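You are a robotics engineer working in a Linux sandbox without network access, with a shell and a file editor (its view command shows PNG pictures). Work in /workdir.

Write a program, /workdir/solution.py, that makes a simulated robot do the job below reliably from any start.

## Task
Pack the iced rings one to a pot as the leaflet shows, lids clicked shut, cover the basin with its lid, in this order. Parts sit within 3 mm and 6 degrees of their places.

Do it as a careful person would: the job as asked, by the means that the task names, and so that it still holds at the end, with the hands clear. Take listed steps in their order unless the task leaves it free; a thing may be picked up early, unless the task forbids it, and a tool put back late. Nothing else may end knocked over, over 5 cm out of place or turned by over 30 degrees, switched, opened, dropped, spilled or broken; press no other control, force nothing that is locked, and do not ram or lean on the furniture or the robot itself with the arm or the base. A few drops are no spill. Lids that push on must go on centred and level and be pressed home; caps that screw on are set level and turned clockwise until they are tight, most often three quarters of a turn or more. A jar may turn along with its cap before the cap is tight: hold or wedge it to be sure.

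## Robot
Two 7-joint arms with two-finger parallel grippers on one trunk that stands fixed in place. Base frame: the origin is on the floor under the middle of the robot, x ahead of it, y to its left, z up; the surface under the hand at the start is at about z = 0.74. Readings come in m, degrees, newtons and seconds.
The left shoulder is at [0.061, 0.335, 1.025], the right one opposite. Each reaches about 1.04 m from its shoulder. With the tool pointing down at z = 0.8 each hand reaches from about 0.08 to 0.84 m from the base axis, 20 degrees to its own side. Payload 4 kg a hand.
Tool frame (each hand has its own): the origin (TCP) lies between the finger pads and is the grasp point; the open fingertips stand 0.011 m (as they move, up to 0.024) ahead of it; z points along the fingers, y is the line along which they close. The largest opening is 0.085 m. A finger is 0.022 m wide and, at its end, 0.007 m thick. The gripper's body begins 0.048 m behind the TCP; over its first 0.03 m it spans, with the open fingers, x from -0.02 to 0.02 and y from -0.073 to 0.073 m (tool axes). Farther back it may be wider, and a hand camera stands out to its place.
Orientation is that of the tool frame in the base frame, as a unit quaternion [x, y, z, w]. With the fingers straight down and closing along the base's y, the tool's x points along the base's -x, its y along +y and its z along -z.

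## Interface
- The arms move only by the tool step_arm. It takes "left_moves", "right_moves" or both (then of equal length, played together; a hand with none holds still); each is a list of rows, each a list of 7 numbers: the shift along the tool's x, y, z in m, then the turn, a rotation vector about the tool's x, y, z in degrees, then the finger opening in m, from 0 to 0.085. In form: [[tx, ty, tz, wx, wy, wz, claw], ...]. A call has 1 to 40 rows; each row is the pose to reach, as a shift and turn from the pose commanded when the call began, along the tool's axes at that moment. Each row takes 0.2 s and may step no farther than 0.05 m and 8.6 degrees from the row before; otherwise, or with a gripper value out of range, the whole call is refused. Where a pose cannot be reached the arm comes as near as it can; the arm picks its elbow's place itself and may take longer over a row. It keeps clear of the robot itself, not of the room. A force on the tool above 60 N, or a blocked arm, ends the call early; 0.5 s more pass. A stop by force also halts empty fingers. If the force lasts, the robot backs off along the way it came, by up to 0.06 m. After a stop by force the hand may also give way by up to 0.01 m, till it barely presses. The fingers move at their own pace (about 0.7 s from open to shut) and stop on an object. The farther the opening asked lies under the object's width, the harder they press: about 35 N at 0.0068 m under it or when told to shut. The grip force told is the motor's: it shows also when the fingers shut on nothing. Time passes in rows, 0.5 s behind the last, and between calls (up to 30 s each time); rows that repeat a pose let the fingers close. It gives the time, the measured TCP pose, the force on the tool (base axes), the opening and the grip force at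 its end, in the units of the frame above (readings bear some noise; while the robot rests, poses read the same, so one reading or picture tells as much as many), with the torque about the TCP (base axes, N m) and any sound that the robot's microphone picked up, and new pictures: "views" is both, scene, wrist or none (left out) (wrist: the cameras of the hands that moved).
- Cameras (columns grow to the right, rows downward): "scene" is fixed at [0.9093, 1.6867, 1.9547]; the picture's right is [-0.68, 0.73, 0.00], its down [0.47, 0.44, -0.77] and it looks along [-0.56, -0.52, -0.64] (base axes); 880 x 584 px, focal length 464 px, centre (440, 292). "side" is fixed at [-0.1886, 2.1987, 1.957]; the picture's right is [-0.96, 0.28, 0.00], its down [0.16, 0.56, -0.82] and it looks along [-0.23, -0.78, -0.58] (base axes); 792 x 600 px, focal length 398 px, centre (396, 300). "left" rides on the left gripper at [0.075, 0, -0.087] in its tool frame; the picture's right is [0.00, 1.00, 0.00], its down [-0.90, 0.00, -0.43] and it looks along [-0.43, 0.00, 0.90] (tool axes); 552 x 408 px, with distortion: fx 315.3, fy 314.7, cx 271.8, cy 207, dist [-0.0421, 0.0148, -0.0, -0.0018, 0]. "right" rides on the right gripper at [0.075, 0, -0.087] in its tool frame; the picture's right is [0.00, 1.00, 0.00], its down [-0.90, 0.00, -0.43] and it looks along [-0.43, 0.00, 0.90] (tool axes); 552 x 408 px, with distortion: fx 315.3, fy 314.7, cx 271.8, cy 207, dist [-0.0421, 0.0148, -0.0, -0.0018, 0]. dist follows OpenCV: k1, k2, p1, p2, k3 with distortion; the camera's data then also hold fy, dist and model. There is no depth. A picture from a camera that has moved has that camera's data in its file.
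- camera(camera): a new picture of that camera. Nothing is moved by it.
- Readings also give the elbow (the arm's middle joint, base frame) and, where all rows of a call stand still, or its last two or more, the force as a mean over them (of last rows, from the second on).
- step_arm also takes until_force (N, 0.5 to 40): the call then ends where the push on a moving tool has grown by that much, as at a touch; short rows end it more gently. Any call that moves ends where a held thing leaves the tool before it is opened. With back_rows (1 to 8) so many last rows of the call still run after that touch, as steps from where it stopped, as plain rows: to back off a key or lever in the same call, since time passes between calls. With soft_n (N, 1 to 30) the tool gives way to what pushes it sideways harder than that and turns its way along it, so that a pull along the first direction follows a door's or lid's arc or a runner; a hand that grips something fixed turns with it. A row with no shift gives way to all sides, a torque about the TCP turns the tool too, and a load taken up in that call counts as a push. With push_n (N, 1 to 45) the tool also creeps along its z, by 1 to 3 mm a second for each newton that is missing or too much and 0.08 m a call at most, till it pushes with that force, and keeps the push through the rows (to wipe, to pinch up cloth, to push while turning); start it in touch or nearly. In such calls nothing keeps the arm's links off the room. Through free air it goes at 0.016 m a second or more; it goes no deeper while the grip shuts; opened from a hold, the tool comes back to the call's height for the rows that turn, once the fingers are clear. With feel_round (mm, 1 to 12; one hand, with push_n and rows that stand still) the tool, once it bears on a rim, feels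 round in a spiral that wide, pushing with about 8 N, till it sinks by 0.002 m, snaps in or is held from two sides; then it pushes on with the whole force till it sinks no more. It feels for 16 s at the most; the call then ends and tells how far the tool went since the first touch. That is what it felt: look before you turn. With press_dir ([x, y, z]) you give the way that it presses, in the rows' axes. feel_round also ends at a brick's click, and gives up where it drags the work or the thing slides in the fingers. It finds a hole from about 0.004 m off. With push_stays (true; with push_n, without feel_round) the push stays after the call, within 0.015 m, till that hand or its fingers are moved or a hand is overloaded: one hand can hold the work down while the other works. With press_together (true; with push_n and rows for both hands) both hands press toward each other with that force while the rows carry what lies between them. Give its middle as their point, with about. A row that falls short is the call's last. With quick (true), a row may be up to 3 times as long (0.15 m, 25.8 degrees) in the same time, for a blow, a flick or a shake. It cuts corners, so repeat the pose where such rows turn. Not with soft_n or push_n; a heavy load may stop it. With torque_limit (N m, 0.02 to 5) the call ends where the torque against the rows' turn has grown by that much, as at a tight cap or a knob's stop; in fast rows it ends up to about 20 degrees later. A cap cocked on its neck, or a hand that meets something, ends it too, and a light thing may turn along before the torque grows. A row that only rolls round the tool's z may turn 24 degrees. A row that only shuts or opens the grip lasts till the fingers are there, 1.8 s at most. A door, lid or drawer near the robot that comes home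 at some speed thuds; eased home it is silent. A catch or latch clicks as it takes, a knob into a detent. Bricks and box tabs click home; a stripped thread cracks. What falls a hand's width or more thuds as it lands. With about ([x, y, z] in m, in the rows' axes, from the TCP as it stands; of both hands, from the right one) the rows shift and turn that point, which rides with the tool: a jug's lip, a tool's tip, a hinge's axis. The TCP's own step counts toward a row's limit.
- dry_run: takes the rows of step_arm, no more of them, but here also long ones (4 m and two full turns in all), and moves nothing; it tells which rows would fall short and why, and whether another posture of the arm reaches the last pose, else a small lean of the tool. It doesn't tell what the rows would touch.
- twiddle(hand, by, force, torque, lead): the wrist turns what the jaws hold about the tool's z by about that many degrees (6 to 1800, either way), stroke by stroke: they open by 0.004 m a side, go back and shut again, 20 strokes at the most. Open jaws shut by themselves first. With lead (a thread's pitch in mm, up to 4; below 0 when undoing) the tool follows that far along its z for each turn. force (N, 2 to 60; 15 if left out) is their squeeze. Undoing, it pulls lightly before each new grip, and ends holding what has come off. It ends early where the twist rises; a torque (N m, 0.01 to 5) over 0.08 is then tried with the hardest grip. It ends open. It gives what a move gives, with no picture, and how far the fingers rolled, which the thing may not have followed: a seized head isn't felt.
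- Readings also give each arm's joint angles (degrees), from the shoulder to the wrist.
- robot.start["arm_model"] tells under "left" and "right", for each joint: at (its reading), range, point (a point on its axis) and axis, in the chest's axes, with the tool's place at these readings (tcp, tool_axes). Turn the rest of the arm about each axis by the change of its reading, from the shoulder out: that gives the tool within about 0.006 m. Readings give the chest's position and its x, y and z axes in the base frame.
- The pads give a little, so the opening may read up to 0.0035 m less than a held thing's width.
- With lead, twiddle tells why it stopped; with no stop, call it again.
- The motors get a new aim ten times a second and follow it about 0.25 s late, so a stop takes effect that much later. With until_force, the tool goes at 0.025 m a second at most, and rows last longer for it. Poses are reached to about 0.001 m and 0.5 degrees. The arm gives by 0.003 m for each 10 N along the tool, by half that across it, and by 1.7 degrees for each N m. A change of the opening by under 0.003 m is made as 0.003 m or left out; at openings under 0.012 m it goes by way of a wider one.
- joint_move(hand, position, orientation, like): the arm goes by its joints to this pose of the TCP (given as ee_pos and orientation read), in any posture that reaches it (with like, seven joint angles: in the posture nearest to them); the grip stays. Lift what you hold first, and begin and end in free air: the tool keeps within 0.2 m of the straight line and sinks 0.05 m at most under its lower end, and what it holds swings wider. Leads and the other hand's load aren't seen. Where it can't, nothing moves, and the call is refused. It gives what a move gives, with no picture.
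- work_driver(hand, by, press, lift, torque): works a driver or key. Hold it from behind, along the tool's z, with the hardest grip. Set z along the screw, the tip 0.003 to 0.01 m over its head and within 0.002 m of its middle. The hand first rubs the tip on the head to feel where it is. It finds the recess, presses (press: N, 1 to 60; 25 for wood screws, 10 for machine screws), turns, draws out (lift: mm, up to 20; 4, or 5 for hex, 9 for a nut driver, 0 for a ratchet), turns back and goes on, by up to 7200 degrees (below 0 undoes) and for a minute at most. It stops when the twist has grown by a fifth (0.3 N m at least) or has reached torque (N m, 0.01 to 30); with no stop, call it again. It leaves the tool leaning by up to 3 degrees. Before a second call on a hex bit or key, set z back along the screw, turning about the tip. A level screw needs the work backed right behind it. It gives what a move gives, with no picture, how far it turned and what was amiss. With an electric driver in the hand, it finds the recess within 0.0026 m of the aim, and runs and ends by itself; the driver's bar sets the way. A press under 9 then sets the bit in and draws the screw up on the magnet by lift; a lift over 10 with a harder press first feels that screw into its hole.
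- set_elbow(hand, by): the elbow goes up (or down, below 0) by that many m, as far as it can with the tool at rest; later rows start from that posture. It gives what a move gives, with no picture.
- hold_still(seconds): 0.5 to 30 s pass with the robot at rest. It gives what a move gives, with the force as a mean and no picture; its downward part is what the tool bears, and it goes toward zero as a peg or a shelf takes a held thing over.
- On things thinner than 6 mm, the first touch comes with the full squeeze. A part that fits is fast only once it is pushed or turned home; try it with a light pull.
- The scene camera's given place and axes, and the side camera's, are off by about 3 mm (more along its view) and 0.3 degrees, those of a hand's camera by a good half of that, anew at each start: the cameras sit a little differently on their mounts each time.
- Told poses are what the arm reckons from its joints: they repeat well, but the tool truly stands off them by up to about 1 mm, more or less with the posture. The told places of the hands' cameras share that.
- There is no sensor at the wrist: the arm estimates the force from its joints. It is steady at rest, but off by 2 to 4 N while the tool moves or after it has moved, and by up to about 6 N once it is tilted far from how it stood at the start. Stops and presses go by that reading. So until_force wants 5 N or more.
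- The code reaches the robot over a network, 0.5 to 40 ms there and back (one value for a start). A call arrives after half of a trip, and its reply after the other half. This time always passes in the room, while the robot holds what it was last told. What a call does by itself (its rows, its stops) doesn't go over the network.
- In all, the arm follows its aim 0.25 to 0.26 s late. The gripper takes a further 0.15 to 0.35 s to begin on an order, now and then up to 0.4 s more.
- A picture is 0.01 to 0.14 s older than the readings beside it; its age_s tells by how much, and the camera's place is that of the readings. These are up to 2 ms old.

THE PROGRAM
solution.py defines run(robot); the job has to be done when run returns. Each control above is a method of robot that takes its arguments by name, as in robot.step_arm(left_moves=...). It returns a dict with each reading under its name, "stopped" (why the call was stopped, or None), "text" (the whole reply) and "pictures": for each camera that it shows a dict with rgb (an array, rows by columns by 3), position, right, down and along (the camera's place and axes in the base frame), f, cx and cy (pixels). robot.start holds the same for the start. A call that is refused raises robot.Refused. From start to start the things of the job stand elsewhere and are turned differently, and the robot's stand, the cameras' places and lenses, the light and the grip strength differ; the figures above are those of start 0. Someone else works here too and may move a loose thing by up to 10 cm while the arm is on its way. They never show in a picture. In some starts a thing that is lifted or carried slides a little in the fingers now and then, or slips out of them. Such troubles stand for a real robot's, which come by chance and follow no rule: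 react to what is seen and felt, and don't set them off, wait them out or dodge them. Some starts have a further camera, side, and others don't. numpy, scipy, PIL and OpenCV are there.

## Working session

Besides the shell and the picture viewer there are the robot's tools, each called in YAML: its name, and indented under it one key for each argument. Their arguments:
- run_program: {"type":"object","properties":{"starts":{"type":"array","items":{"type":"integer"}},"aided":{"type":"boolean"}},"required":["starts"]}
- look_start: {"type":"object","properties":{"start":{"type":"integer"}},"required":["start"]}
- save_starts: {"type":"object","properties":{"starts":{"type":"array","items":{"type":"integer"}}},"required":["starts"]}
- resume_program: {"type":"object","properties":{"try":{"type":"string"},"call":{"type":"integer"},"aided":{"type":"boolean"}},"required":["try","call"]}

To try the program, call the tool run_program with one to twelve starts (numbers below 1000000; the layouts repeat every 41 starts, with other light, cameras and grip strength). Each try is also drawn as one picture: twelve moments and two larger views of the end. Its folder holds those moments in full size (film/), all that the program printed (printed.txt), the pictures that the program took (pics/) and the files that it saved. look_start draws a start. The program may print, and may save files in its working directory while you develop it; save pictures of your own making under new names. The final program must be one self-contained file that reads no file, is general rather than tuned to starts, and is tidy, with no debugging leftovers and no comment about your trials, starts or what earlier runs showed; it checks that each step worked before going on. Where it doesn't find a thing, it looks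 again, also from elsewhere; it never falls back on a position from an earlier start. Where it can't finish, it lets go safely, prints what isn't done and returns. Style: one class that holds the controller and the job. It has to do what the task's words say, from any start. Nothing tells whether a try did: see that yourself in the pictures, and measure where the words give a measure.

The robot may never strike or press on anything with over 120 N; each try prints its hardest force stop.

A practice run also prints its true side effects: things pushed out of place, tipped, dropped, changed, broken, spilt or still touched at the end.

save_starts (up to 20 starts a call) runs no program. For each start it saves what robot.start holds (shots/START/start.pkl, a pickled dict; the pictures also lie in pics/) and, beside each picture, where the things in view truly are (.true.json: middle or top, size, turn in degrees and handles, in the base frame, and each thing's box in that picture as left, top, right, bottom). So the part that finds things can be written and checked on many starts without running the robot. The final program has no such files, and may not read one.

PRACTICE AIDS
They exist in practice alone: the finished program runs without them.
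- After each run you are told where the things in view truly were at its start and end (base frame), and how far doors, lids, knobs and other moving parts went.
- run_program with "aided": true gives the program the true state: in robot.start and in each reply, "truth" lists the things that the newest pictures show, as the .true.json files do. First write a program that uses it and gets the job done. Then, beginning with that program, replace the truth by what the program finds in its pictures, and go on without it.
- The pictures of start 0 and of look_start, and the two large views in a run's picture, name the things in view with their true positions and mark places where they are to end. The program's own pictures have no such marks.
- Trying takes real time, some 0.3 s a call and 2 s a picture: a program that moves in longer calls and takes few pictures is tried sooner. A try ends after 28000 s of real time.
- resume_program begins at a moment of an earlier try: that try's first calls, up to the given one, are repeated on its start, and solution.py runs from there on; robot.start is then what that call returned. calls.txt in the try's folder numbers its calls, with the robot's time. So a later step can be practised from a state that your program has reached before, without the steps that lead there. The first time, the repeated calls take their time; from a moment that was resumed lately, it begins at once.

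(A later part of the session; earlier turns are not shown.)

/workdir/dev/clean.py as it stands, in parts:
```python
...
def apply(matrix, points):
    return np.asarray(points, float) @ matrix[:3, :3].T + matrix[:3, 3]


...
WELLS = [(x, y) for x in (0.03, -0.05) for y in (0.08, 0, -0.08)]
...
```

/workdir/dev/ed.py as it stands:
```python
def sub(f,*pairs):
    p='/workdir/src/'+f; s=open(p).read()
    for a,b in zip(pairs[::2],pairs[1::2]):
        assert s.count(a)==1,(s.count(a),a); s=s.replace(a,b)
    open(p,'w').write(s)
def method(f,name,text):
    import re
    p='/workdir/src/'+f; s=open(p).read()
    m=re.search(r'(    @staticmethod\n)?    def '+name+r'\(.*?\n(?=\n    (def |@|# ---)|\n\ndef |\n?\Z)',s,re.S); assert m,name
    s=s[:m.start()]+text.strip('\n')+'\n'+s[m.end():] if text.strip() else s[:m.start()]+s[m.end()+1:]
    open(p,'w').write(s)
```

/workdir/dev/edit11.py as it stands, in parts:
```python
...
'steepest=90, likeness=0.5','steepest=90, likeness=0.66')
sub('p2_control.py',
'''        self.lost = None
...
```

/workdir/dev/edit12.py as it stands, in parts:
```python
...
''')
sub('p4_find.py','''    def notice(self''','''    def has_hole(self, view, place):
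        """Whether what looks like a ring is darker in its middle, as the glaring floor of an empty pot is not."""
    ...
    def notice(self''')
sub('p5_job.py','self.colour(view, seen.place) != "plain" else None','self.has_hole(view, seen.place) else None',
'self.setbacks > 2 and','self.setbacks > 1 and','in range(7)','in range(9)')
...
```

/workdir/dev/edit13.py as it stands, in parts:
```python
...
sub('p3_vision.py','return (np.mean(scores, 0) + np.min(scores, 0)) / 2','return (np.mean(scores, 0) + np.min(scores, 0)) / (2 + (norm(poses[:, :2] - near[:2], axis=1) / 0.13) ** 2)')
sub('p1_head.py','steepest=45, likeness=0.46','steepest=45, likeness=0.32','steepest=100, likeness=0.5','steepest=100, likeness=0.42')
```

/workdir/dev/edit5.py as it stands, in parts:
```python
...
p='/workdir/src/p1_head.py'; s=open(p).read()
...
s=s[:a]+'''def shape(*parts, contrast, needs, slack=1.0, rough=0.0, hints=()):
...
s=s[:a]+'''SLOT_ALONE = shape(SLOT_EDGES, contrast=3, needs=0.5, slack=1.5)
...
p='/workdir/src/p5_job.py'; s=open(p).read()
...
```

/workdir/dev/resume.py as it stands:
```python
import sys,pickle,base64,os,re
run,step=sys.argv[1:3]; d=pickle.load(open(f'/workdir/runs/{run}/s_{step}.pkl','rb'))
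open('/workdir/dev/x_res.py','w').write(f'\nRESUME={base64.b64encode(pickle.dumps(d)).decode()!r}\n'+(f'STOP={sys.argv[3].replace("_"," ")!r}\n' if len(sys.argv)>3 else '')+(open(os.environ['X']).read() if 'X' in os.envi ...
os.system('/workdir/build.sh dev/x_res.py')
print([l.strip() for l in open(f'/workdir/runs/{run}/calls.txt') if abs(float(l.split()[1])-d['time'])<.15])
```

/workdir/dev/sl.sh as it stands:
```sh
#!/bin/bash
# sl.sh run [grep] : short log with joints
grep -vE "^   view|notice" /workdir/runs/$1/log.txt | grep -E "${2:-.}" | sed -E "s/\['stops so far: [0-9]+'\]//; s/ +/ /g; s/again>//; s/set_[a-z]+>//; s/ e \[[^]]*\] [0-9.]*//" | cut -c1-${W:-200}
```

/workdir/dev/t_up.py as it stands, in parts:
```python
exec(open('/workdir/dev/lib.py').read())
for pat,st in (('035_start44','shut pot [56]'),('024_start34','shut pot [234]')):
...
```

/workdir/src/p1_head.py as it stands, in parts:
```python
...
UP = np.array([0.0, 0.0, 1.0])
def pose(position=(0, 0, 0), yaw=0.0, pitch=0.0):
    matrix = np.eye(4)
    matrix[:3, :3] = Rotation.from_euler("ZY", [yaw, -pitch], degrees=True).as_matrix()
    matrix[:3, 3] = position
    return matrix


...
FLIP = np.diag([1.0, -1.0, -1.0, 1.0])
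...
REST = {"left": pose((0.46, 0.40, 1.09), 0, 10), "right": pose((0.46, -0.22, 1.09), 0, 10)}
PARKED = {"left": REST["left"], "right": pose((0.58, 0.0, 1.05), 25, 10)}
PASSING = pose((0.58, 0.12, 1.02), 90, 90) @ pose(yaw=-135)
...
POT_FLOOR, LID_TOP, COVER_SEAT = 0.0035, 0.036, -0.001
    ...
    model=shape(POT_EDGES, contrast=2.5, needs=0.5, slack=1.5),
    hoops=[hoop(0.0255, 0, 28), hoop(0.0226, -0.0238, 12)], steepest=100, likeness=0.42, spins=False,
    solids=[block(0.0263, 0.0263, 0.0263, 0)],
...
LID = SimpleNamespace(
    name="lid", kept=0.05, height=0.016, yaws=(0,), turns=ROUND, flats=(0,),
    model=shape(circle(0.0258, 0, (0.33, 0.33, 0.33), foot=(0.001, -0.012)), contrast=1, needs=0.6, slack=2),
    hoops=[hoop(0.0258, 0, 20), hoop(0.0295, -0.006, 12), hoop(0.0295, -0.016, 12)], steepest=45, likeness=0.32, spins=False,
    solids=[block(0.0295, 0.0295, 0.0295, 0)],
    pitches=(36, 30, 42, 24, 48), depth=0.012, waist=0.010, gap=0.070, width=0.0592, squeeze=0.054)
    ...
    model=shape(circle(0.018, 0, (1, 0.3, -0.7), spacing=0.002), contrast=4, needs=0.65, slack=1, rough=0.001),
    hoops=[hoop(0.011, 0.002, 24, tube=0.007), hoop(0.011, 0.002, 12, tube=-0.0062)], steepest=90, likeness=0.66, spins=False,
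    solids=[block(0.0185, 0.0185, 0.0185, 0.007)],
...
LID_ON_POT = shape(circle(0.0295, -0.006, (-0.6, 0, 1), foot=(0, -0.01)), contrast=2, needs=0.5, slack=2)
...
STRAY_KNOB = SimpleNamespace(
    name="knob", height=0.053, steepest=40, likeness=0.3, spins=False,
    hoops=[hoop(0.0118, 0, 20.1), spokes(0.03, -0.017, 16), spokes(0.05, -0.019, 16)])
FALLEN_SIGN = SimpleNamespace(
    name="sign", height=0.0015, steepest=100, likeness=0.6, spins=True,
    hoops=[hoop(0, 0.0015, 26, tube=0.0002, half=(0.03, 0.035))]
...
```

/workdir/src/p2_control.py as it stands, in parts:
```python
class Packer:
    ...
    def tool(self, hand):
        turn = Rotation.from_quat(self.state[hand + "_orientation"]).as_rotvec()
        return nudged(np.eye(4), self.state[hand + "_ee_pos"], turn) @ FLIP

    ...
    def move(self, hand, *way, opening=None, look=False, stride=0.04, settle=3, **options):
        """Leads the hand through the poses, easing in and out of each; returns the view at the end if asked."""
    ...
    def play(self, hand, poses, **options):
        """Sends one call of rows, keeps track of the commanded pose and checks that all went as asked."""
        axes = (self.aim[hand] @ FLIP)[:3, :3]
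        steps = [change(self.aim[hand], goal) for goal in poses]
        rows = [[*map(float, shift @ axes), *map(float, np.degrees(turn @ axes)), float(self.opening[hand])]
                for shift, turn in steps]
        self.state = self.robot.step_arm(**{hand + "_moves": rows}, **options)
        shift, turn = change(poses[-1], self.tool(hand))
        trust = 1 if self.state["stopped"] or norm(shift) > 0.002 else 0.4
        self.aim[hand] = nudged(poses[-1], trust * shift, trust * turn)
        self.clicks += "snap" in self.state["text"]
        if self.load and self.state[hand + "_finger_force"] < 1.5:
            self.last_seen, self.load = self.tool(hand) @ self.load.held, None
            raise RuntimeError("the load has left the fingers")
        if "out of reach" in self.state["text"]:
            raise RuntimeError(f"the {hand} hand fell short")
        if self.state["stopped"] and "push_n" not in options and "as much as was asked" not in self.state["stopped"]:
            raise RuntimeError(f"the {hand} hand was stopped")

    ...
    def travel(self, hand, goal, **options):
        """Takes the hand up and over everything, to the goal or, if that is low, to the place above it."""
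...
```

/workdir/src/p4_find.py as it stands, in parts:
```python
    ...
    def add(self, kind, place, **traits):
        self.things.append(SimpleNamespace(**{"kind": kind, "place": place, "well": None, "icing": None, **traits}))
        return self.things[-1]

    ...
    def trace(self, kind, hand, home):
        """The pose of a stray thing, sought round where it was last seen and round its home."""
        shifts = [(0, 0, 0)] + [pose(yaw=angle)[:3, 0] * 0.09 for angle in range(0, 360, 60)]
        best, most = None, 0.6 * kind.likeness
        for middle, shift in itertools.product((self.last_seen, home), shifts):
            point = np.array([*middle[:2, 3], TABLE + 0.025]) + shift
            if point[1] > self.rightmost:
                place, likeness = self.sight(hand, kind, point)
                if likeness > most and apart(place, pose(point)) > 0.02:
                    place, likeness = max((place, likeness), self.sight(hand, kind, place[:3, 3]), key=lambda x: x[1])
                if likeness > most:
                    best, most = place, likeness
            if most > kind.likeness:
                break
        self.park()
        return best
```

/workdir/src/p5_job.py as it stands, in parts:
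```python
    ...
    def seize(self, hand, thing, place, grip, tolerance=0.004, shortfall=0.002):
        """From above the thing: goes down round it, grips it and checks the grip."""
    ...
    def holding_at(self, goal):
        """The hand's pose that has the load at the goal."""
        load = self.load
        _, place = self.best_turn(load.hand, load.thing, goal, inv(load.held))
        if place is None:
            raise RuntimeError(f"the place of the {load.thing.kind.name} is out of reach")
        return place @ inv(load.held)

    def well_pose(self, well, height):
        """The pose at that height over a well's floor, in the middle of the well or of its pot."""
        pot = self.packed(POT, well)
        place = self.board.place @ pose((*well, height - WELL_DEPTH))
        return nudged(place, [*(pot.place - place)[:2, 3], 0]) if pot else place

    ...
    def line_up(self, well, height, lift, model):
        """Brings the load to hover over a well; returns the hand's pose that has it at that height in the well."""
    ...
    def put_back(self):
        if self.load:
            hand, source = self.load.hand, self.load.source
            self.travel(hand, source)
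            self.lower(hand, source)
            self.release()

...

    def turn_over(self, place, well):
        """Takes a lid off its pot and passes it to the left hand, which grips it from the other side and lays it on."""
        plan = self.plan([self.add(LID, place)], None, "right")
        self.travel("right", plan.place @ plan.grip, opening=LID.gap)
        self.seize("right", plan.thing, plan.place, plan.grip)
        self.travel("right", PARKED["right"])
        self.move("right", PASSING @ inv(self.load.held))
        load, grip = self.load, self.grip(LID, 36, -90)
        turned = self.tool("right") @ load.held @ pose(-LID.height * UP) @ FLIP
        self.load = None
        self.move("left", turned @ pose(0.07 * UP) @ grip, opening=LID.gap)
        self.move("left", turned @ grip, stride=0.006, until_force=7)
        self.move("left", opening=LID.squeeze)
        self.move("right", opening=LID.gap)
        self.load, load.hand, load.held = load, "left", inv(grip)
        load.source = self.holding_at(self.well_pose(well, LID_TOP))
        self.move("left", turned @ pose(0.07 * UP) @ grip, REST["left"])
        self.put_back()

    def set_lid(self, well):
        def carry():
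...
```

View /workdir/runs/036_start44/film.png

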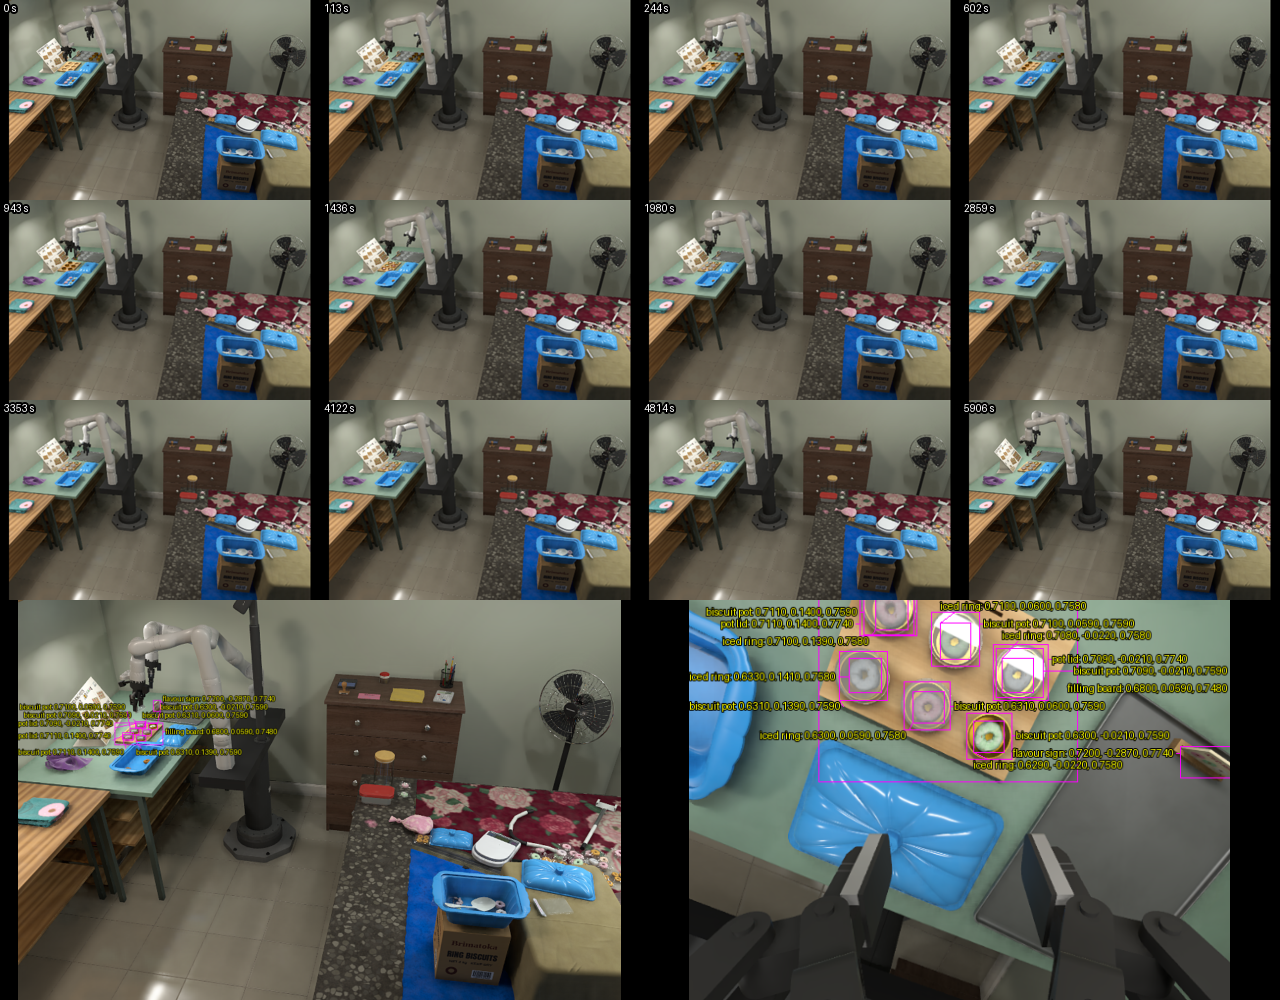

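```bash
cd /workdir && python3 - <<'E'
import sys; sys.path.insert(0,'dev')
from ed import *
sub('p2_control.py','''        if self.load and self.state[hand + "_finger_force"] < 1.5:
            self.last_seen, self.load = self.tool(hand) @ self.load.held, None
''','''        if self.load and self.state[self.load.hand + "_finger_force"] < 1.5:
            self.last_seen, self.load = self.tool(self.load.hand) @ self.load.held, None
''')
method('p5_job.py','turn_over','''
    def turn_over(self, place, well):
        """Takes a lid off its pot and passes it to the left hand, which grips it from the other side and lays it on."""
        plan = self.plan([self.add(LID, place)], None, "right")
        self.travel("right", plan.place @ plan.grip, opening=LID.gap)
        self.seize("right", plan.thing, plan.place, plan.grip)
        load, grip = self.load, self.grip(LID, 36, -90)
        self.travel("right", PARKED["right"])
        self.move("right", PASSING @ inv(load.held))
        turned = self.tool("right") @ load.held @ pose(-LID.height * UP) @ FLIP
        before = turned @ pose(0.07 * UP) @ grip
        self.move("left", before, opening=LID.gap)
        self.move("left", turned @ grip, stride=0.006)
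        self.move("left", opening=LID.squeeze)
        load.hand, load.held = "left", inv(grip)
        self.move("right", opening=LID.gap)
        self.move("left", before, REST["left"])
        load.source = self.holding_at(self.well_pose(well, LID_TOP))
        self.line_up(well, LID_TOP, 0.012, LID_ON_POT)
''')
sub('p1_head.py','likeness=0.42','likeness=(0.25, 0.42)','likeness=0.32','likeness=(0.25, 0.32)','likeness=0.66','likeness=(0.4, 0.66)','likeness=0.3,','likeness=(0.18, 0.3),','likeness=0.6,','likeness=(0.36, 0.6),')
sub('p4_find.py','best, most = None, 0.6 * kind.likeness','best, (most, sure) = None, kind.likeness','if most > kind.likeness:','if most > sure:')
E
grep -n "def set_lid" -A26 src/p5_job.py
```

```text
275:    def set_lid(self, well):
276-        def carry():
277-            self.fetch(LID, self.well_pose(well, LID_TOP), "right")
278-            tool = self.line_up(well, LID_TOP, 0.012, LID_ON_POT)
279-            self.lower(self.busy, nudged(tool, -0.0015 * UP), stride=0.003)
280-
281-        self.clicks = self.clicks if self.setbacks else 0
282-        place = self.bring(LID, well, carry)
283-        for force in (16, 24, 32):
284-            view = self.press(self.busy, place, force)
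285-            place = self.seated(view, LID, well)
286-            if place is None:
287-                raise RuntimeError("the lid has left its place")
288-            if self.clicks:
289-                self.add(LID, place, well=well)
290-                return
291-        if self.fit(view, LID_ON_POT, place, "xy").support < 0.8:  # Upside down, a lid shows no grey rim.
292-            rim = self.fit(view, LID_ON_POT, nudged(place, 0.01 * UP), "xy").place
293-            self.turn_over(nudged(rim, -0.005 * UP), well)
294-        raise RuntimeError("the lid does not click shut")
295-
296-    def sign_home(self):
297-        return self.standing(SIGN, self.tray.place @ pose((SIGN.kept, 0, 0)))
298-
299-    def sign_goal(self):
300-        return self.board.place @ pose((*SLOT, SIGN.height - WELL_DEPTH))
301-
```

```bash
cd /workdir && python3 - <<'E'
import sys; sys.path.insert(0,'dev')
from ed import *
sub('p5_job.py','''        load.source = self.holding_at(self.well_pose(well, LID_TOP))
        self.line_up(well, LID_TOP, 0.012, LID_ON_POT)
''','''        load.source = self.line_up(well, LID_TOP, 0.012, LID_ON_POT)
        self.put_back()
''')
E
cat > dev/x_again.py <<'E'

_A = Packer
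class Packer(_A):
    def persist(s, name, step):
        first = name == s.skip
        def again():
            if first and not s.setbacks: raise RuntimeError("resumed")
            if first and s.setbacks > 2: raise RuntimeError("enough")
            step()
        return super().persist(name, again)
E
X=dev/x_again.py python3 dev/resume.py 035_start44 shut_pot_6 set_the_sign_up
```

```text
1498 solution.py
['671 1976.7 s step_arm']
```

resume_program:
  try: "035_start44"
  call: 902
  aided: true

```text
start 44: the program ran to its end; ended at 2775 s after 50 calls; force stops 0; side effects: none; picture: runs/037_start44/film.png
truly, at the start (base frame, m): filling board middle [0.679, 0.06, 0.748], turned -91.0 degrees; biscuit pot middle [0.408, -0.174, 0.756], turned 167.0 degrees; iced ring middle [0.55, 0.422, 0.75], turned -1.0 degrees; biscuit pot middle [0.429, -0.271, 0.756], turned -8.0 degrees; iced ring middle [0.488, 0.32, 0.75], turned 49.0 degrees; biscuit pot middle [0.414, -0.343, 0.756], turned -95.0 degrees; iced ring middle [0.549, 0.37, 0.75], turned 99.0 degrees; biscuit pot middle [0.508, -0.179, 0.756], turned -95.0 degrees; iced ring middle [0.491, 0.476, 0.75], turned 149.0 degrees; biscuit pot middle [0.5, -0.264, 0.756], turned -95.0 degrees; iced ring middle [0.548, 0.318, 0.75], turned -161.0 degrees; biscuit pot middle [0.497, -0.333, 0.756], turned 87.0 degrees; iced ring middle [0.49, 0.424, 0.75], turned -111.0 degrees; flavour sign middle [0.72, -0.284, 0.774], turned -95.0 degrees; pot lid middle [0.587, -0.186, 0.752], turned -95.0 degrees; pot lid middle [0.579, -0.271, 0.752], turned -95.0 degrees
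truly, at the end (base frame, m): filling board middle [0.679, 0.06, 0.748], turned -91.0 degrees; biscuit pot middle [0.63, 0.14, 0.759], turned -138.0 degrees; iced ring middle [0.629, 0.06, 0.758], turned -65.0 degrees; biscuit pot middle [0.63, 0.061, 0.759], turned -14.0 degrees; iced ring middle [0.709, 0.059, 0.758], turned 53.0 degrees; biscuit pot middle [0.628, -0.019, 0.759], turned -72.0 degrees; iced ring middle [0.632, 0.142, 0.758], turned 81.0 degrees; biscuit pot middle [0.711, 0.14, 0.759], turned -74.0 degrees; iced ring middle [0.706, -0.021, 0.758], turned 43.0 degrees; biscuit pot middle [0.707, -0.021, 0.759], turned -70.0 degrees; iced ring middle [0.71, 0.139, 0.758], turned -122.0 degrees; biscuit pot middle [0.709, 0.059, 0.759], turned 76.0 degrees; iced ring middle [0.628, -0.021, 0.758], turned -140.0 degrees; flavour sign middle [0.72, -0.287, 0.774], turned -95.0 degrees; pot lid middle [0.707, -0.021, 0.774], turned -144.0 degrees; pot lid middle [0.711, 0.14, 0.774], turned -66.0 degrees
shut pot 6: resumed
shut pot 6: the lid does not click shut
The job is done.
```

```bash
cd /workdir; W=250 dev/sl.sh 037_start44 | awk '/turn_over/{f=1} f{print; n++} n>48{exit}' | grep -v unfold | sed -E 's/bring>round_up>//; s/turn_over/T/' | cut -c1-170
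```

```text
2678.0 r T>travel n8 p [ 0.6258 -0.019 0.8481] y29 pi36 F [-0.2, 0.8, 2.7] w 0.0704 0.0 q [ 58 48 47 104 -95 30 80] ey -0.07 
2682.2 r T>seize>lower n18 p [ 0.6261 -0.0196 0.798 ] y29 pi36 F [-3.1, -0.2, 4.3] w 0.0704 0.2 q [ 57 54 47 105 -109 32 91] ey -0.04 
2684.4 r T>seize n3 p [ 0.6261 -0.0196 0.7982] y29 pi36 F [-3.1, -0.2, 4.5] w 0.0592 21.5 q [ 57 54 47 105 -108 32 91] ey -0.04 
2688.0 r T>travel n15 p [ 0.5799 -0.0006 1.0496] y25 pi10 F [-2.7, 0.6, 1.9] w 0.0592 21.3 q [ 60 47 70 58 -47 89 18] ey -0.07 
2693.5 r T n25 p [0.5782 0.11 1.0218] y-90 pi-35 F [-2.4, 3.1, 4.8] w 0.0592 21.1 q [ 61 40 54 107 -118 64 -8] ey -0.09 
2699.0 l T n25 p [0.5781 0.2161 1.0181] y-90 pi35 F [-1.1, 3.2, -1.9] w 0.0704 0.1 q [-34 68 -21 109 -91 95 124] ey 0.55 
2703.9 l T n22 p [0.5783 0.1465 1.0178] y-90 pi35 F [0.4, 2.2, -0.5] w 0.0704 0.2 q [-28 69 -24 112 -98 92 131] ey 0.52 
2705.7 l T n3 p [0.5779 0.1466 1.018 ] y-90 pi35 F [1.0, 3.2, -0.1] w 0.0583 17.0 q [-28 69 -25 112 -98 92 132] ey 0.52 
2707.2 r T n3 p [0.5781 0.1102 1.0218] y-90 pi-35 F [-3.0, 2.7, 4.6] w 0.07 0.0 q [ 61 40 54 107 -118 64 -8] ey -0.09 
2713.3 l T n28 p [0.4599 0.3998 1.0888] y0 pi10 F [1.2, 1.7, -0.3] w 0.058 17.0 q [-14 6 -2 93 -2 71 12] ey 0.35 
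2719.0 r T>line_up>travel>engage>park>travel n26 p [0.5802 0.0007 1.0498] y25 pi10 F [-2.7, 0.7, 0.8] w 0.07 0.1 q [ 60 46 68 57 -46 89 17] ey -0.07 
2728.4 l T>line_up>travel n22 p [0.5818 0.0373 0.8439] y-51 pi36 F [0.7, 1.0, -0.4] w 0.058 17.1 q [ 2 42 -28 107 -6 3 38] ey 0.33 
 fit BOARD still_there ok sup 1.00 sh 0.45 [0.6784 0.061 0.757 ] y-1.1 d [-0.5 1.1 0. ] err [-0.6 1. ] top 0.757 tilt 0
 fit POT see_pot ok sup 0.67 sh 0.94 [ 0.6274 -0.0187 0.772 ] y-1.1 d [ 0.2 -0.1 0. ] err [-0.6 1.3] top 0.772 tilt 0
2730.4 l T>line_up>travel n7 p [ 0.6248 -0.0156 0.8432] y-51 pi36 F [0.7, 1.3, -0.3] w 0.058 16.9 q [ 11 46 -22 95 -7 9 35] ey 0.28 
2733.9 l T>line_up>lower n15 p [ 0.6255 -0.0164 0.8052] y-51 pi36 F [1.0, 1.3, 0.1] w 0.058 16.9 q [ 10 50 -23 96 -6 4 36] ey 0.28 
 fit LID_ON_POT line_up ok sup 1.00 sh 0.77 [ 0.6264 -0.0175 0.7954] y39.0 d [-1.1 1.4 0. ] 
 fit BOARD still_there ok sup 0.97 sh 0.34 [0.6787 0.061 0.757 ] y-1.1 d [ 0.3 -0. 0. ] err [-0.3 1. ] top 0.757 tilt 0
2735.9 l T>put_back>travel n7 p [ 0.6265 -0.0179 0.8432] y-51 pi36 F [0.7, 2.0, -0.2] w 0.058 17.5 q [ 11 46 -22 95 -6 9 35] ey 0.28 
2740.1 l T>put_back>lower n18 p [ 0.6268 -0.0169 0.7929] y-51 pi36 F [1.4, 1.8, -0.6] w 0.058 17.5 q [ 11 52 -22 96 -5 3 36] ey 0.27 
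2741.4 l T>put_back>release n4 p [ 0.6268 -0.0169 0.793 ] y-51 pi36 F [1.2, 1.7, -0.7] w 0.0704 0.0 q [ 11 52 -22 96 -5 3 36] ey 0.27 
2743.4 l T>put_back>release>rise n7 p [ 0.6266 -0.0166 0.8376] y-51 pi36 F [0.8, 0.5, -1.0] w 0.0704 0.0 q [ 11 46 -22 95 -6 8 34] ey 0.28 
!!!! RuntimeError('the lid does not click shut')
2745.1 l recover n4 p [ 0.6266 -0.0166 0.8376] y-51 pi36 F [0.8, 0.6, -1.2] w 0.0805 0.1 q [ 11 46 -22 95 -6 8 34] ey 0.28 
2746.8 l recover>travel n6 p [ 0.6267 -0.0166 0.868 ] y-51 pi36 F [1.4, 0.9, -0.8] w 0.0805 0.1 q [ 11 43 -22 94 -6 12 34] ey 0.28 
2752.1 l park>travel n24 p [0.459 0.3994 1.0905] y0 pi10 F [0.9, 2.1, -0.1] w 0.0805 0.1 q [-8 6 4 93 -3 72 12] ey 0.34 
2762.2 r bring>inspect>overlook>travel n17 p [ 0.5773 -0.0466 0.8496] y29 pi33 F [-1.1, 1.0, 3.1] w 0.0851 0.1 q [ 63 45 53 112 -94 33 81] ey -0.07 
 fit BOARD still_there ok sup 1.00 sh 0.46 [0.6793 0.06 0.757 ] y-0.9 d [ 0.6 -1. 0. ] err [ 0.3 -0. ] top 0.757 tilt 0
 fit POT see_pot ok sup 0.58 sh 1.00 [ 0.6284 -0.0193 0.772 ] y-0.9 d [-0.2 0.7 0. ] err [ 0.4 -0.3] top 0.772 tilt 0
 fit LID_ON_POT seated ok sup 0.97 sh 1.00 [ 0.628 -0.0196 0.783 ] y-0.9 d [-0.4 -0.3 0. ] 
2764.8 r press n10 p [ 0.625 -0.0203 0.8298] y29 pi33 F [-2.0, 0.4, 3.0] w 0.0 35.1 q [ 60 52 51 101 -91 34 74] ey -0.05 
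2767.2 r press>lower n9 p [ 0.6255 -0.0209 0.8107] y29 pi33 F [-1.2, 0.5, 3.4] w 0.0 35.1 q [ 58 53 50 102 -96 34 78] ey -0.04 
2770.5 r press n14 p [ 0.6249 -0.0208 0.8082] y29 pi34 F [-1.2, 0.8, 16.6] w 0.0 33.7 q [ 58 54 49 103 -99 34 81] ey -0.04 
2772.4 r press n7 p [ 0.6333 -0.0162 0.8465] y29 pi33 F [-2.8, -0.2, 3.5] w 0.0 35.3 q [ 59 50 51 99 -86 35 69] ey -0.05 ['heard: snap']
2775.1 r press n11 p [ 0.5773 -0.0471 0.8484] y29 pi33 F [-2.3, 0.4, 3.0] w 0.0707 0.1 q [ 62 45 52 112 -94 32 82] ey -0.07 
 fit POT see_pot ok sup 0.57 sh 1.00 [ 0.6284 -0.0194 0.772 ] y-0.9 d [-0. -0.1 0. ] err [ 0.4 -0.4] top 0.772 tilt 0
 fit LID_ON_POT seated ok sup 0.95 sh 1.00 [ 0.6277 -0.0199 0.783 ] y-0.9 d [-0.6 -0.6 0. ] 
```

```bash
cd /workdir && ls runs/035_start45 | grep -vE "^v[0-9]+|^s_"; cat > dev/t_ring.py <<'E'
exec(open('/workdir/dev/lib.py').read())
for run in sorted(glob.glob('/workdir/runs/'+sys.argv[1])):
    best={}
    for f in sorted(glob.glob(run+'/v*.pkl'))[::-1]:
        d=pickle.load(open(f,'rb')); t=d['state'].get('truth') or []; t=t['things'] if isinstance(t,dict) else t
        B=[x for x in t if x['name']=='filling board']
        if not d['step'].startswith(('shut','set the','cover')): break
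        if not B: continue
        b=B[0]; T=pose(b['centre'],b['turn']+90 if 'turn' in b else 0) if 0 else None
        yaw=[v for k,v in b.items() if 'turn' in k or 'yaw' in k][0]+90
        T=pose(b['centre'],yaw)
        for i,w in enumerate(WELLS):
            if i in best: continue
            c=apply(T,(*w,0))[:2]
            r=[x for x in t if x['name']=='iced ring' and norm(x['centre'][:2]-c)<.01]; p=[x for x in t if x['name']=='biscuit pot' and norm(x['centre'][:2]-c)<.01]
            if r and p: best[i]=(norm(np.subtract(r[0]['centre'],p[0]['centre'])[:2])*1e3,norm(r[0]['centre'][:2]-c)*1e3,norm(p[0]['centre'][:2]-c)*1e3,r[0]['tilt'])
        if len(best)==6: break
    print(run[-11:],'  '.join(f'{a:.1f}/{b:.1f}/{c:.1f}'+(f'^{t}' if t else '') for i,(a,b,c,t) in sorted(best.items())))
print(b)
E
python3 dev/t_ring.py '0[23][2345]_*'
```

```text
calls.txt
film
film.png
log.txt
pics
printed.txt
solution.py
022_start13 
022_start14 
022_start15 
022_start16 
022_start17 
022_start18 
022_start19 
022_start20 
022_start21 
022_start22 1.0/1.4/1.0^1  2.2/2.2/0.0
023_start24 
023_start25 1.0/2.2/1.6^180  2.0/1.8/1.1  1.4/2.5/1.6  2.0/2.8/1.1  2.2/1.1/1.3  1.0/0.4/1.0
023_start26 
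023_start27 
023_start28 
023_start29 
024_start30 0.0/0.6/0.6  2.0/1.8/1.1  0.0/0.8/0.8  1.4/1.2/0.6  1.0/1.1/0.1  1.4/1.6/1.3^180
024_start31 3.0/4.2/1.3  2.2/2.4/1.1  1.4/1.3/0.5  1.4/2.0/0.6  1.4/0.6/1.9^180  1.0/2.7/2.1
024_start32 0.0/0.8/0.8  1.0/0.5/0.5  0.0/0.6/0.6  1.0/1.4/0.4  1.4/2.4/1.1  3.0/2.2/1.0
024_start33 1.0/2.2/1.3^180  0.0/0.9/0.9  1.4/1.8/1.7  1.4/1.6/0.6  2.2/2.6/0.5  0.0/0.8/0.8
024_start34 1.4/1.0/1.0  2.0/2.2/1.0  0.0/1.0/1.0  1.4/1.0/1.0  1.4/2.2/1.0  0.0/1.0/1.0
024_start35 1.4/1.1/0.4^180  1.0/1.1/0.4  0.0/0.9/0.9  2.8/2.0/0.9  1.0/1.0/0.4^180  1.0/1.5/0.9
025_start36 
025_start37 
025_start38 
025_start39 
025_start54 
025_start55 
025_start56 
025_start57 
025_start58 
025_start59 
025_start60 
025_start61 
032_start38 1.0/0.6/0.8  1.0/0.5/1.1  1.4/2.4/1.5  1.4/2.0/1.0  1.4/1.3/0.1  1.0/0.6/0.4
033_start38 
034_start36 
035_start42 1.0/0.8/0.6  1.4/1.8/0.5  0.0/1.6/1.6  3.2/2.7/0.6  1.0/1.0/0.1  1.4/1.8/0.6
035_start43 
035_start44 1.4/0.6/0.8^180  0.0/0.5/0.5  1.0/1.7/0.8  2.8/2.0/1.0  1.4/0.9/1.0  1.0/1.9/1.0
035_start45 0.0/0.2/0.2^180  1.0/1.0/1.4  1.4/2.1/0.9  3.2/3.5/0.3  1.4/1.3/0.3  1.4/0.9/1.3
035_start46 1.0/0.6/0.6^180  2.8/3.9/1.1  1.0/1.5/1.6  0.0/1.0/1.0  1.0/1.1/0.1  1.0/1.0/1.0
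035_start47 1.0/0.9/0.9  1.4/0.6/1.8  1.4/0.9/0.7  1.4/1.3/0.9^180  1.0/0.6/0.4^180  2.0/2.5/0.6
{'name': 'filling board', 'centre': [0.674, -0.017, 0.748], 'size': [0.25, 0.184, 0.017], 'yaw': -87.0, 'tilt': 0, 'foot_top_z': [0.74, 0.757]}
```

```bash
cd /workdir && for x in "035_start45 4" "035_start42 4" "035_start44 4" "024_start35 4" "035_start46 2" "024_start31 1" "024_start32 6"; do set -- $x; echo "== $x"; W=150 dev/sl.sh $1 | awk -v p="===== fill pot $2" 'index($0,p){f=1;next} /=====/{f=0} f' | grep -E "RING_IN_POT|see_pot|DROP|!!!" | tail -6 | sed -E 's/ sh [0-9.]+//; s/ y[-0-9.]+ d / d /'; done
```

```text
== 035_start45 4
 fit POT see_pot ok sup 0.65 [0.6186 0.0055 0.772 ] d [-0.6 0.3 0. ] err [-1.4 0.5] top 0.772 tilt 0
 fit RING_IN_POT line_up ok sup 0.97 [0.619 0.0059 0.7859] d [0.8 0.3 0. ] err [0. 0.9] top 0.793 tilt 0
 fit POT see_pot ok sup 0.79 [0.6187 0.0052 0.772 ] d [-0.2 -0.3 0. ] err [-1.3 0.2] top 0.772 tilt 0
 fit RING_IN_POT seated ok sup 0.98 [0.6176 0.005 0.7585] d [-1. -0.2 0. ] err [-1.4 1. ] top 0.766 tilt 0
== 035_start42 4
 fit POT see_pot ok sup 0.82 [0.6753 0.1415 0.772 ] d [-0.2 -0.4 0. ] err [-0.7 0.5] top 0.772 tilt 0
 fit RING_IN_POT seated ok sup 1.00 [0.6735 0.1395 0.7585] d [-1.8 -2. 0. ] err [0.5 0.5] top 0.766 tilt 0
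 fit POT see_pot ok sup 0.83 [0.6759 0.1422 0.772 ] d [0.6 0.7 0. ] err [-0.1 0.2] top 0.772 tilt 0
 fit RING_IN_POT seated ok sup 1.00 [0.6748 0.1408 0.7585] d [-1.1 -1.4 0. ] err [-0.2 -0.2] top 0.766 tilt 0
 fit POT see_pot ok sup 0.86 [0.6749 0.1431 0.772 ] d [-1. 0.9 0. ] err [-1.1 0.1] top 0.772 tilt 0
 fit RING_IN_POT seated ok sup 0.98 [0.6745 0.1428 0.7585] d [-0.5 -0.4 0. ] err [ 0.5 -0.2] top 0.766 tilt 0
== 035_start44 4
 fit POT see_pot ok sup 0.62 [0.6288 0.1427 0.772 ] d [-0.4 0.1 0. ] err [-1.2 0.7] top 0.772 tilt 0
 fit RING_IN_POT line_up ok sup 0.93 [0.6289 0.1421 0.7863] d [ 0.3 -0. 0. ] err [-2.1 1.1] top 0.794 tilt 1
 fit POT see_pot ok sup 0.85 [0.629 0.1432 0.772 ] d [0.2 0.4 0. ] err [-1. 1.2] top 0.772 tilt 0
 fit RING_IN_POT seated ok sup 1.00 [0.6295 0.1438 0.7585] d [0.5 0.6 0. ] err [-1.5 1.8] top 0.766 tilt 0
== 024_start35 4
DROP ring [0.675 0.122 0.826]
!!!! RuntimeError('the load has left the fingers')
 fit POT see_pot ok sup 0.64 [0.6768 0.1214 0.772 ] d [ 0.1 -0.2 0. ] err [-0.2 0.4] top 0.772 tilt 0
 fit RING_IN_POT seated ok sup 0.91 [0.6747 0.1192 0.7585] d [-2.1 -2.3 0. ] err [0.7 0.2] top 0.766 tilt 0
 fit POT see_pot ok sup 0.63 [0.678 0.122 0.772] d [1.2 0.6 0. ] err [0. 0.] top 0.772 tilt 0
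 fit RING_IN_POT seated ok sup 0.91 [0.677 0.1209 0.7585] d [-1. -1.2 0. ] err [1. 0.9] top 0.766 tilt 0
== 035_start46 2
 fit POT see_pot ok sup 0.56 [0.803 0.0666 0.772 ] d [-0.4 -0.1 0. ] err [1. 0.6] top 0.772 tilt 0
 fit RING_IN_POT line_up ok sup 0.95 [0.8036 0.0656 0.7859] d [ 1. -1. 0.] err [ 0.6 -0.4] top 0.793 tilt 0
 fit POT see_pot ok sup 0.77 [0.8036 0.0666 0.772 ] d [ 0.4 -0.2 0. ] err [1.6 0.6] top 0.772 tilt 0
 fit RING_IN_POT seated ok sup 1.00 [0.8023 0.0671 0.7585] d [-1.3 0.5 0. ] err [1.3 0.1] top 0.766 tilt 0
== 024_start31 1
 fit POT see_pot ok sup 0.61 [0.8021 0.1313 0.772 ] d [-0.4 0.2 0. ] err [-0.9 -1.7] top 0.772 tilt 0
 fit RING_IN_POT line_up ok sup 0.63 [0.7986 0.1307 0.7863] d [-3.2 -1. 0. ] err [-3.4 -2.3] top 0.793 tilt 0
 fit POT see_pot ok sup 0.88 [0.8027 0.1317 0.772 ] d [0.5 0. 0. ] err [-0.3 -1.3] top 0.772 tilt 0
 fit RING_IN_POT seated ok sup 1.00 [0.8047 0.1323 0.7585] d [2. 0.6 0. ] err [-1.3 -1.7] top 0.766 tilt 0
 fit POT see_pot ok sup 0.85 [0.8023 0.1321 0.772 ] d [-0.4 0.3 0. ] err [-0.7 -0.9] top 0.772 tilt 0
 fit RING_IN_POT seated ok sup 1.00 [0.8023 0.1325 0.7585] d [0. 0.5 0. ] err [-0.7 -1.5] top 0.766 tilt 0
== 024_start32 6
 fit POT see_pot ok sup 0.71 [ 0.6134 -0.0384 0.772 ] d [-0. 0.5 0. ] err [-0.6 0.6] top 0.772 tilt 0
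 fit RING_IN_POT line_up ok sup 0.83 [ 0.6145 -0.0401 0.7859] d [ 0.9 -1.1 0. ] err [-0.5 -0.1] top 0.793 tilt 1
 fit POT see_pot ok sup 0.80 [ 0.6136 -0.0385 0.772 ] d [-0. -0. 0.] err [-0.4 0.5] top 0.772 tilt 0
 fit RING_IN_POT seated ok sup 1.00 [ 0.6137 -0.0376 0.7585] d [0.1 0.9 0. ] err [-0.3 -0.6] top 0.766 tilt 0
```

```bash
cd /workdir && ls && wc -l src/*.py && cat build.sh && cat dev/t_ring.py
```

```text
bak
build.sh
dev
pics
runs
shots
solution.py
src
start0
v
  250 src/p1_head.py
  208 src/p2_control.py
  205 src/p3_vision.py
  202 src/p4_find.py
  529 src/p5_job.py
 1394 total
#!/bin/bash
cd /workdir; cat src/p1_head.py src/p2_control.py src/p3_vision.py src/p4_find.py src/p5_job.py > dev/clean.py
if [ "$1" = clean ]; then cp dev/clean.py solution.py; else cat dev/clean.py dev/wrap.py $1 > solution.py; fi
python3 -c "exec(open('/workdir/solution.py').read())" && wc -l solution.py
exec(open('/workdir/dev/lib.py').read())
for run in sorted(glob.glob('/workdir/runs/'+sys.argv[1])):
    best={}
    for f in sorted(glob.glob(run+'/v*.pkl'))[::-1]:
        d=pickle.load(open(f,'rb')); t=d['state'].get('truth') or []; t=t['things'] if isinstance(t,dict) else t
        B=[x for x in t if x['name']=='filling board']
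        if not d['step'].startswith(('shut','set the','cover')): break
        if not B: continue
        b=B[0]; T=pose(b['centre'],b['turn']+90 if 'turn' in b else 0) if 0 else None
        yaw=[v for k,v in b.items() if 'turn' in k or 'yaw' in k][0]+90
        T=pose(b['centre'],yaw)
        for i,w in enumerate(WELLS):
            if i in best: continue
            c=apply(T,(*w,0))[:2]
            r=[x for x in t if x['name']=='iced ring' and norm(x['centre'][:2]-c)<.01]; p=[x for x in t if x['name']=='biscuit pot' and norm(x['centre'][:2]-c)<.01]
            if r and p: best[i]=(norm(np.subtract(r[0]['centre'],p[0]['centre'])[:2])*1e3,norm(r[0]['centre'][:2]-c)*1e3,norm(p[0]['centre'][:2]-c)*1e3,r[0]['tilt'])
        if len(best)==6: break
    print(run[-11:],'  '.join(f'{a:.1f}/{b:.1f}/{c:.1f}'+(f'^{t}' if t else '') for i,(a,b,c,t) in sorted(best.items())))
print(b)
```

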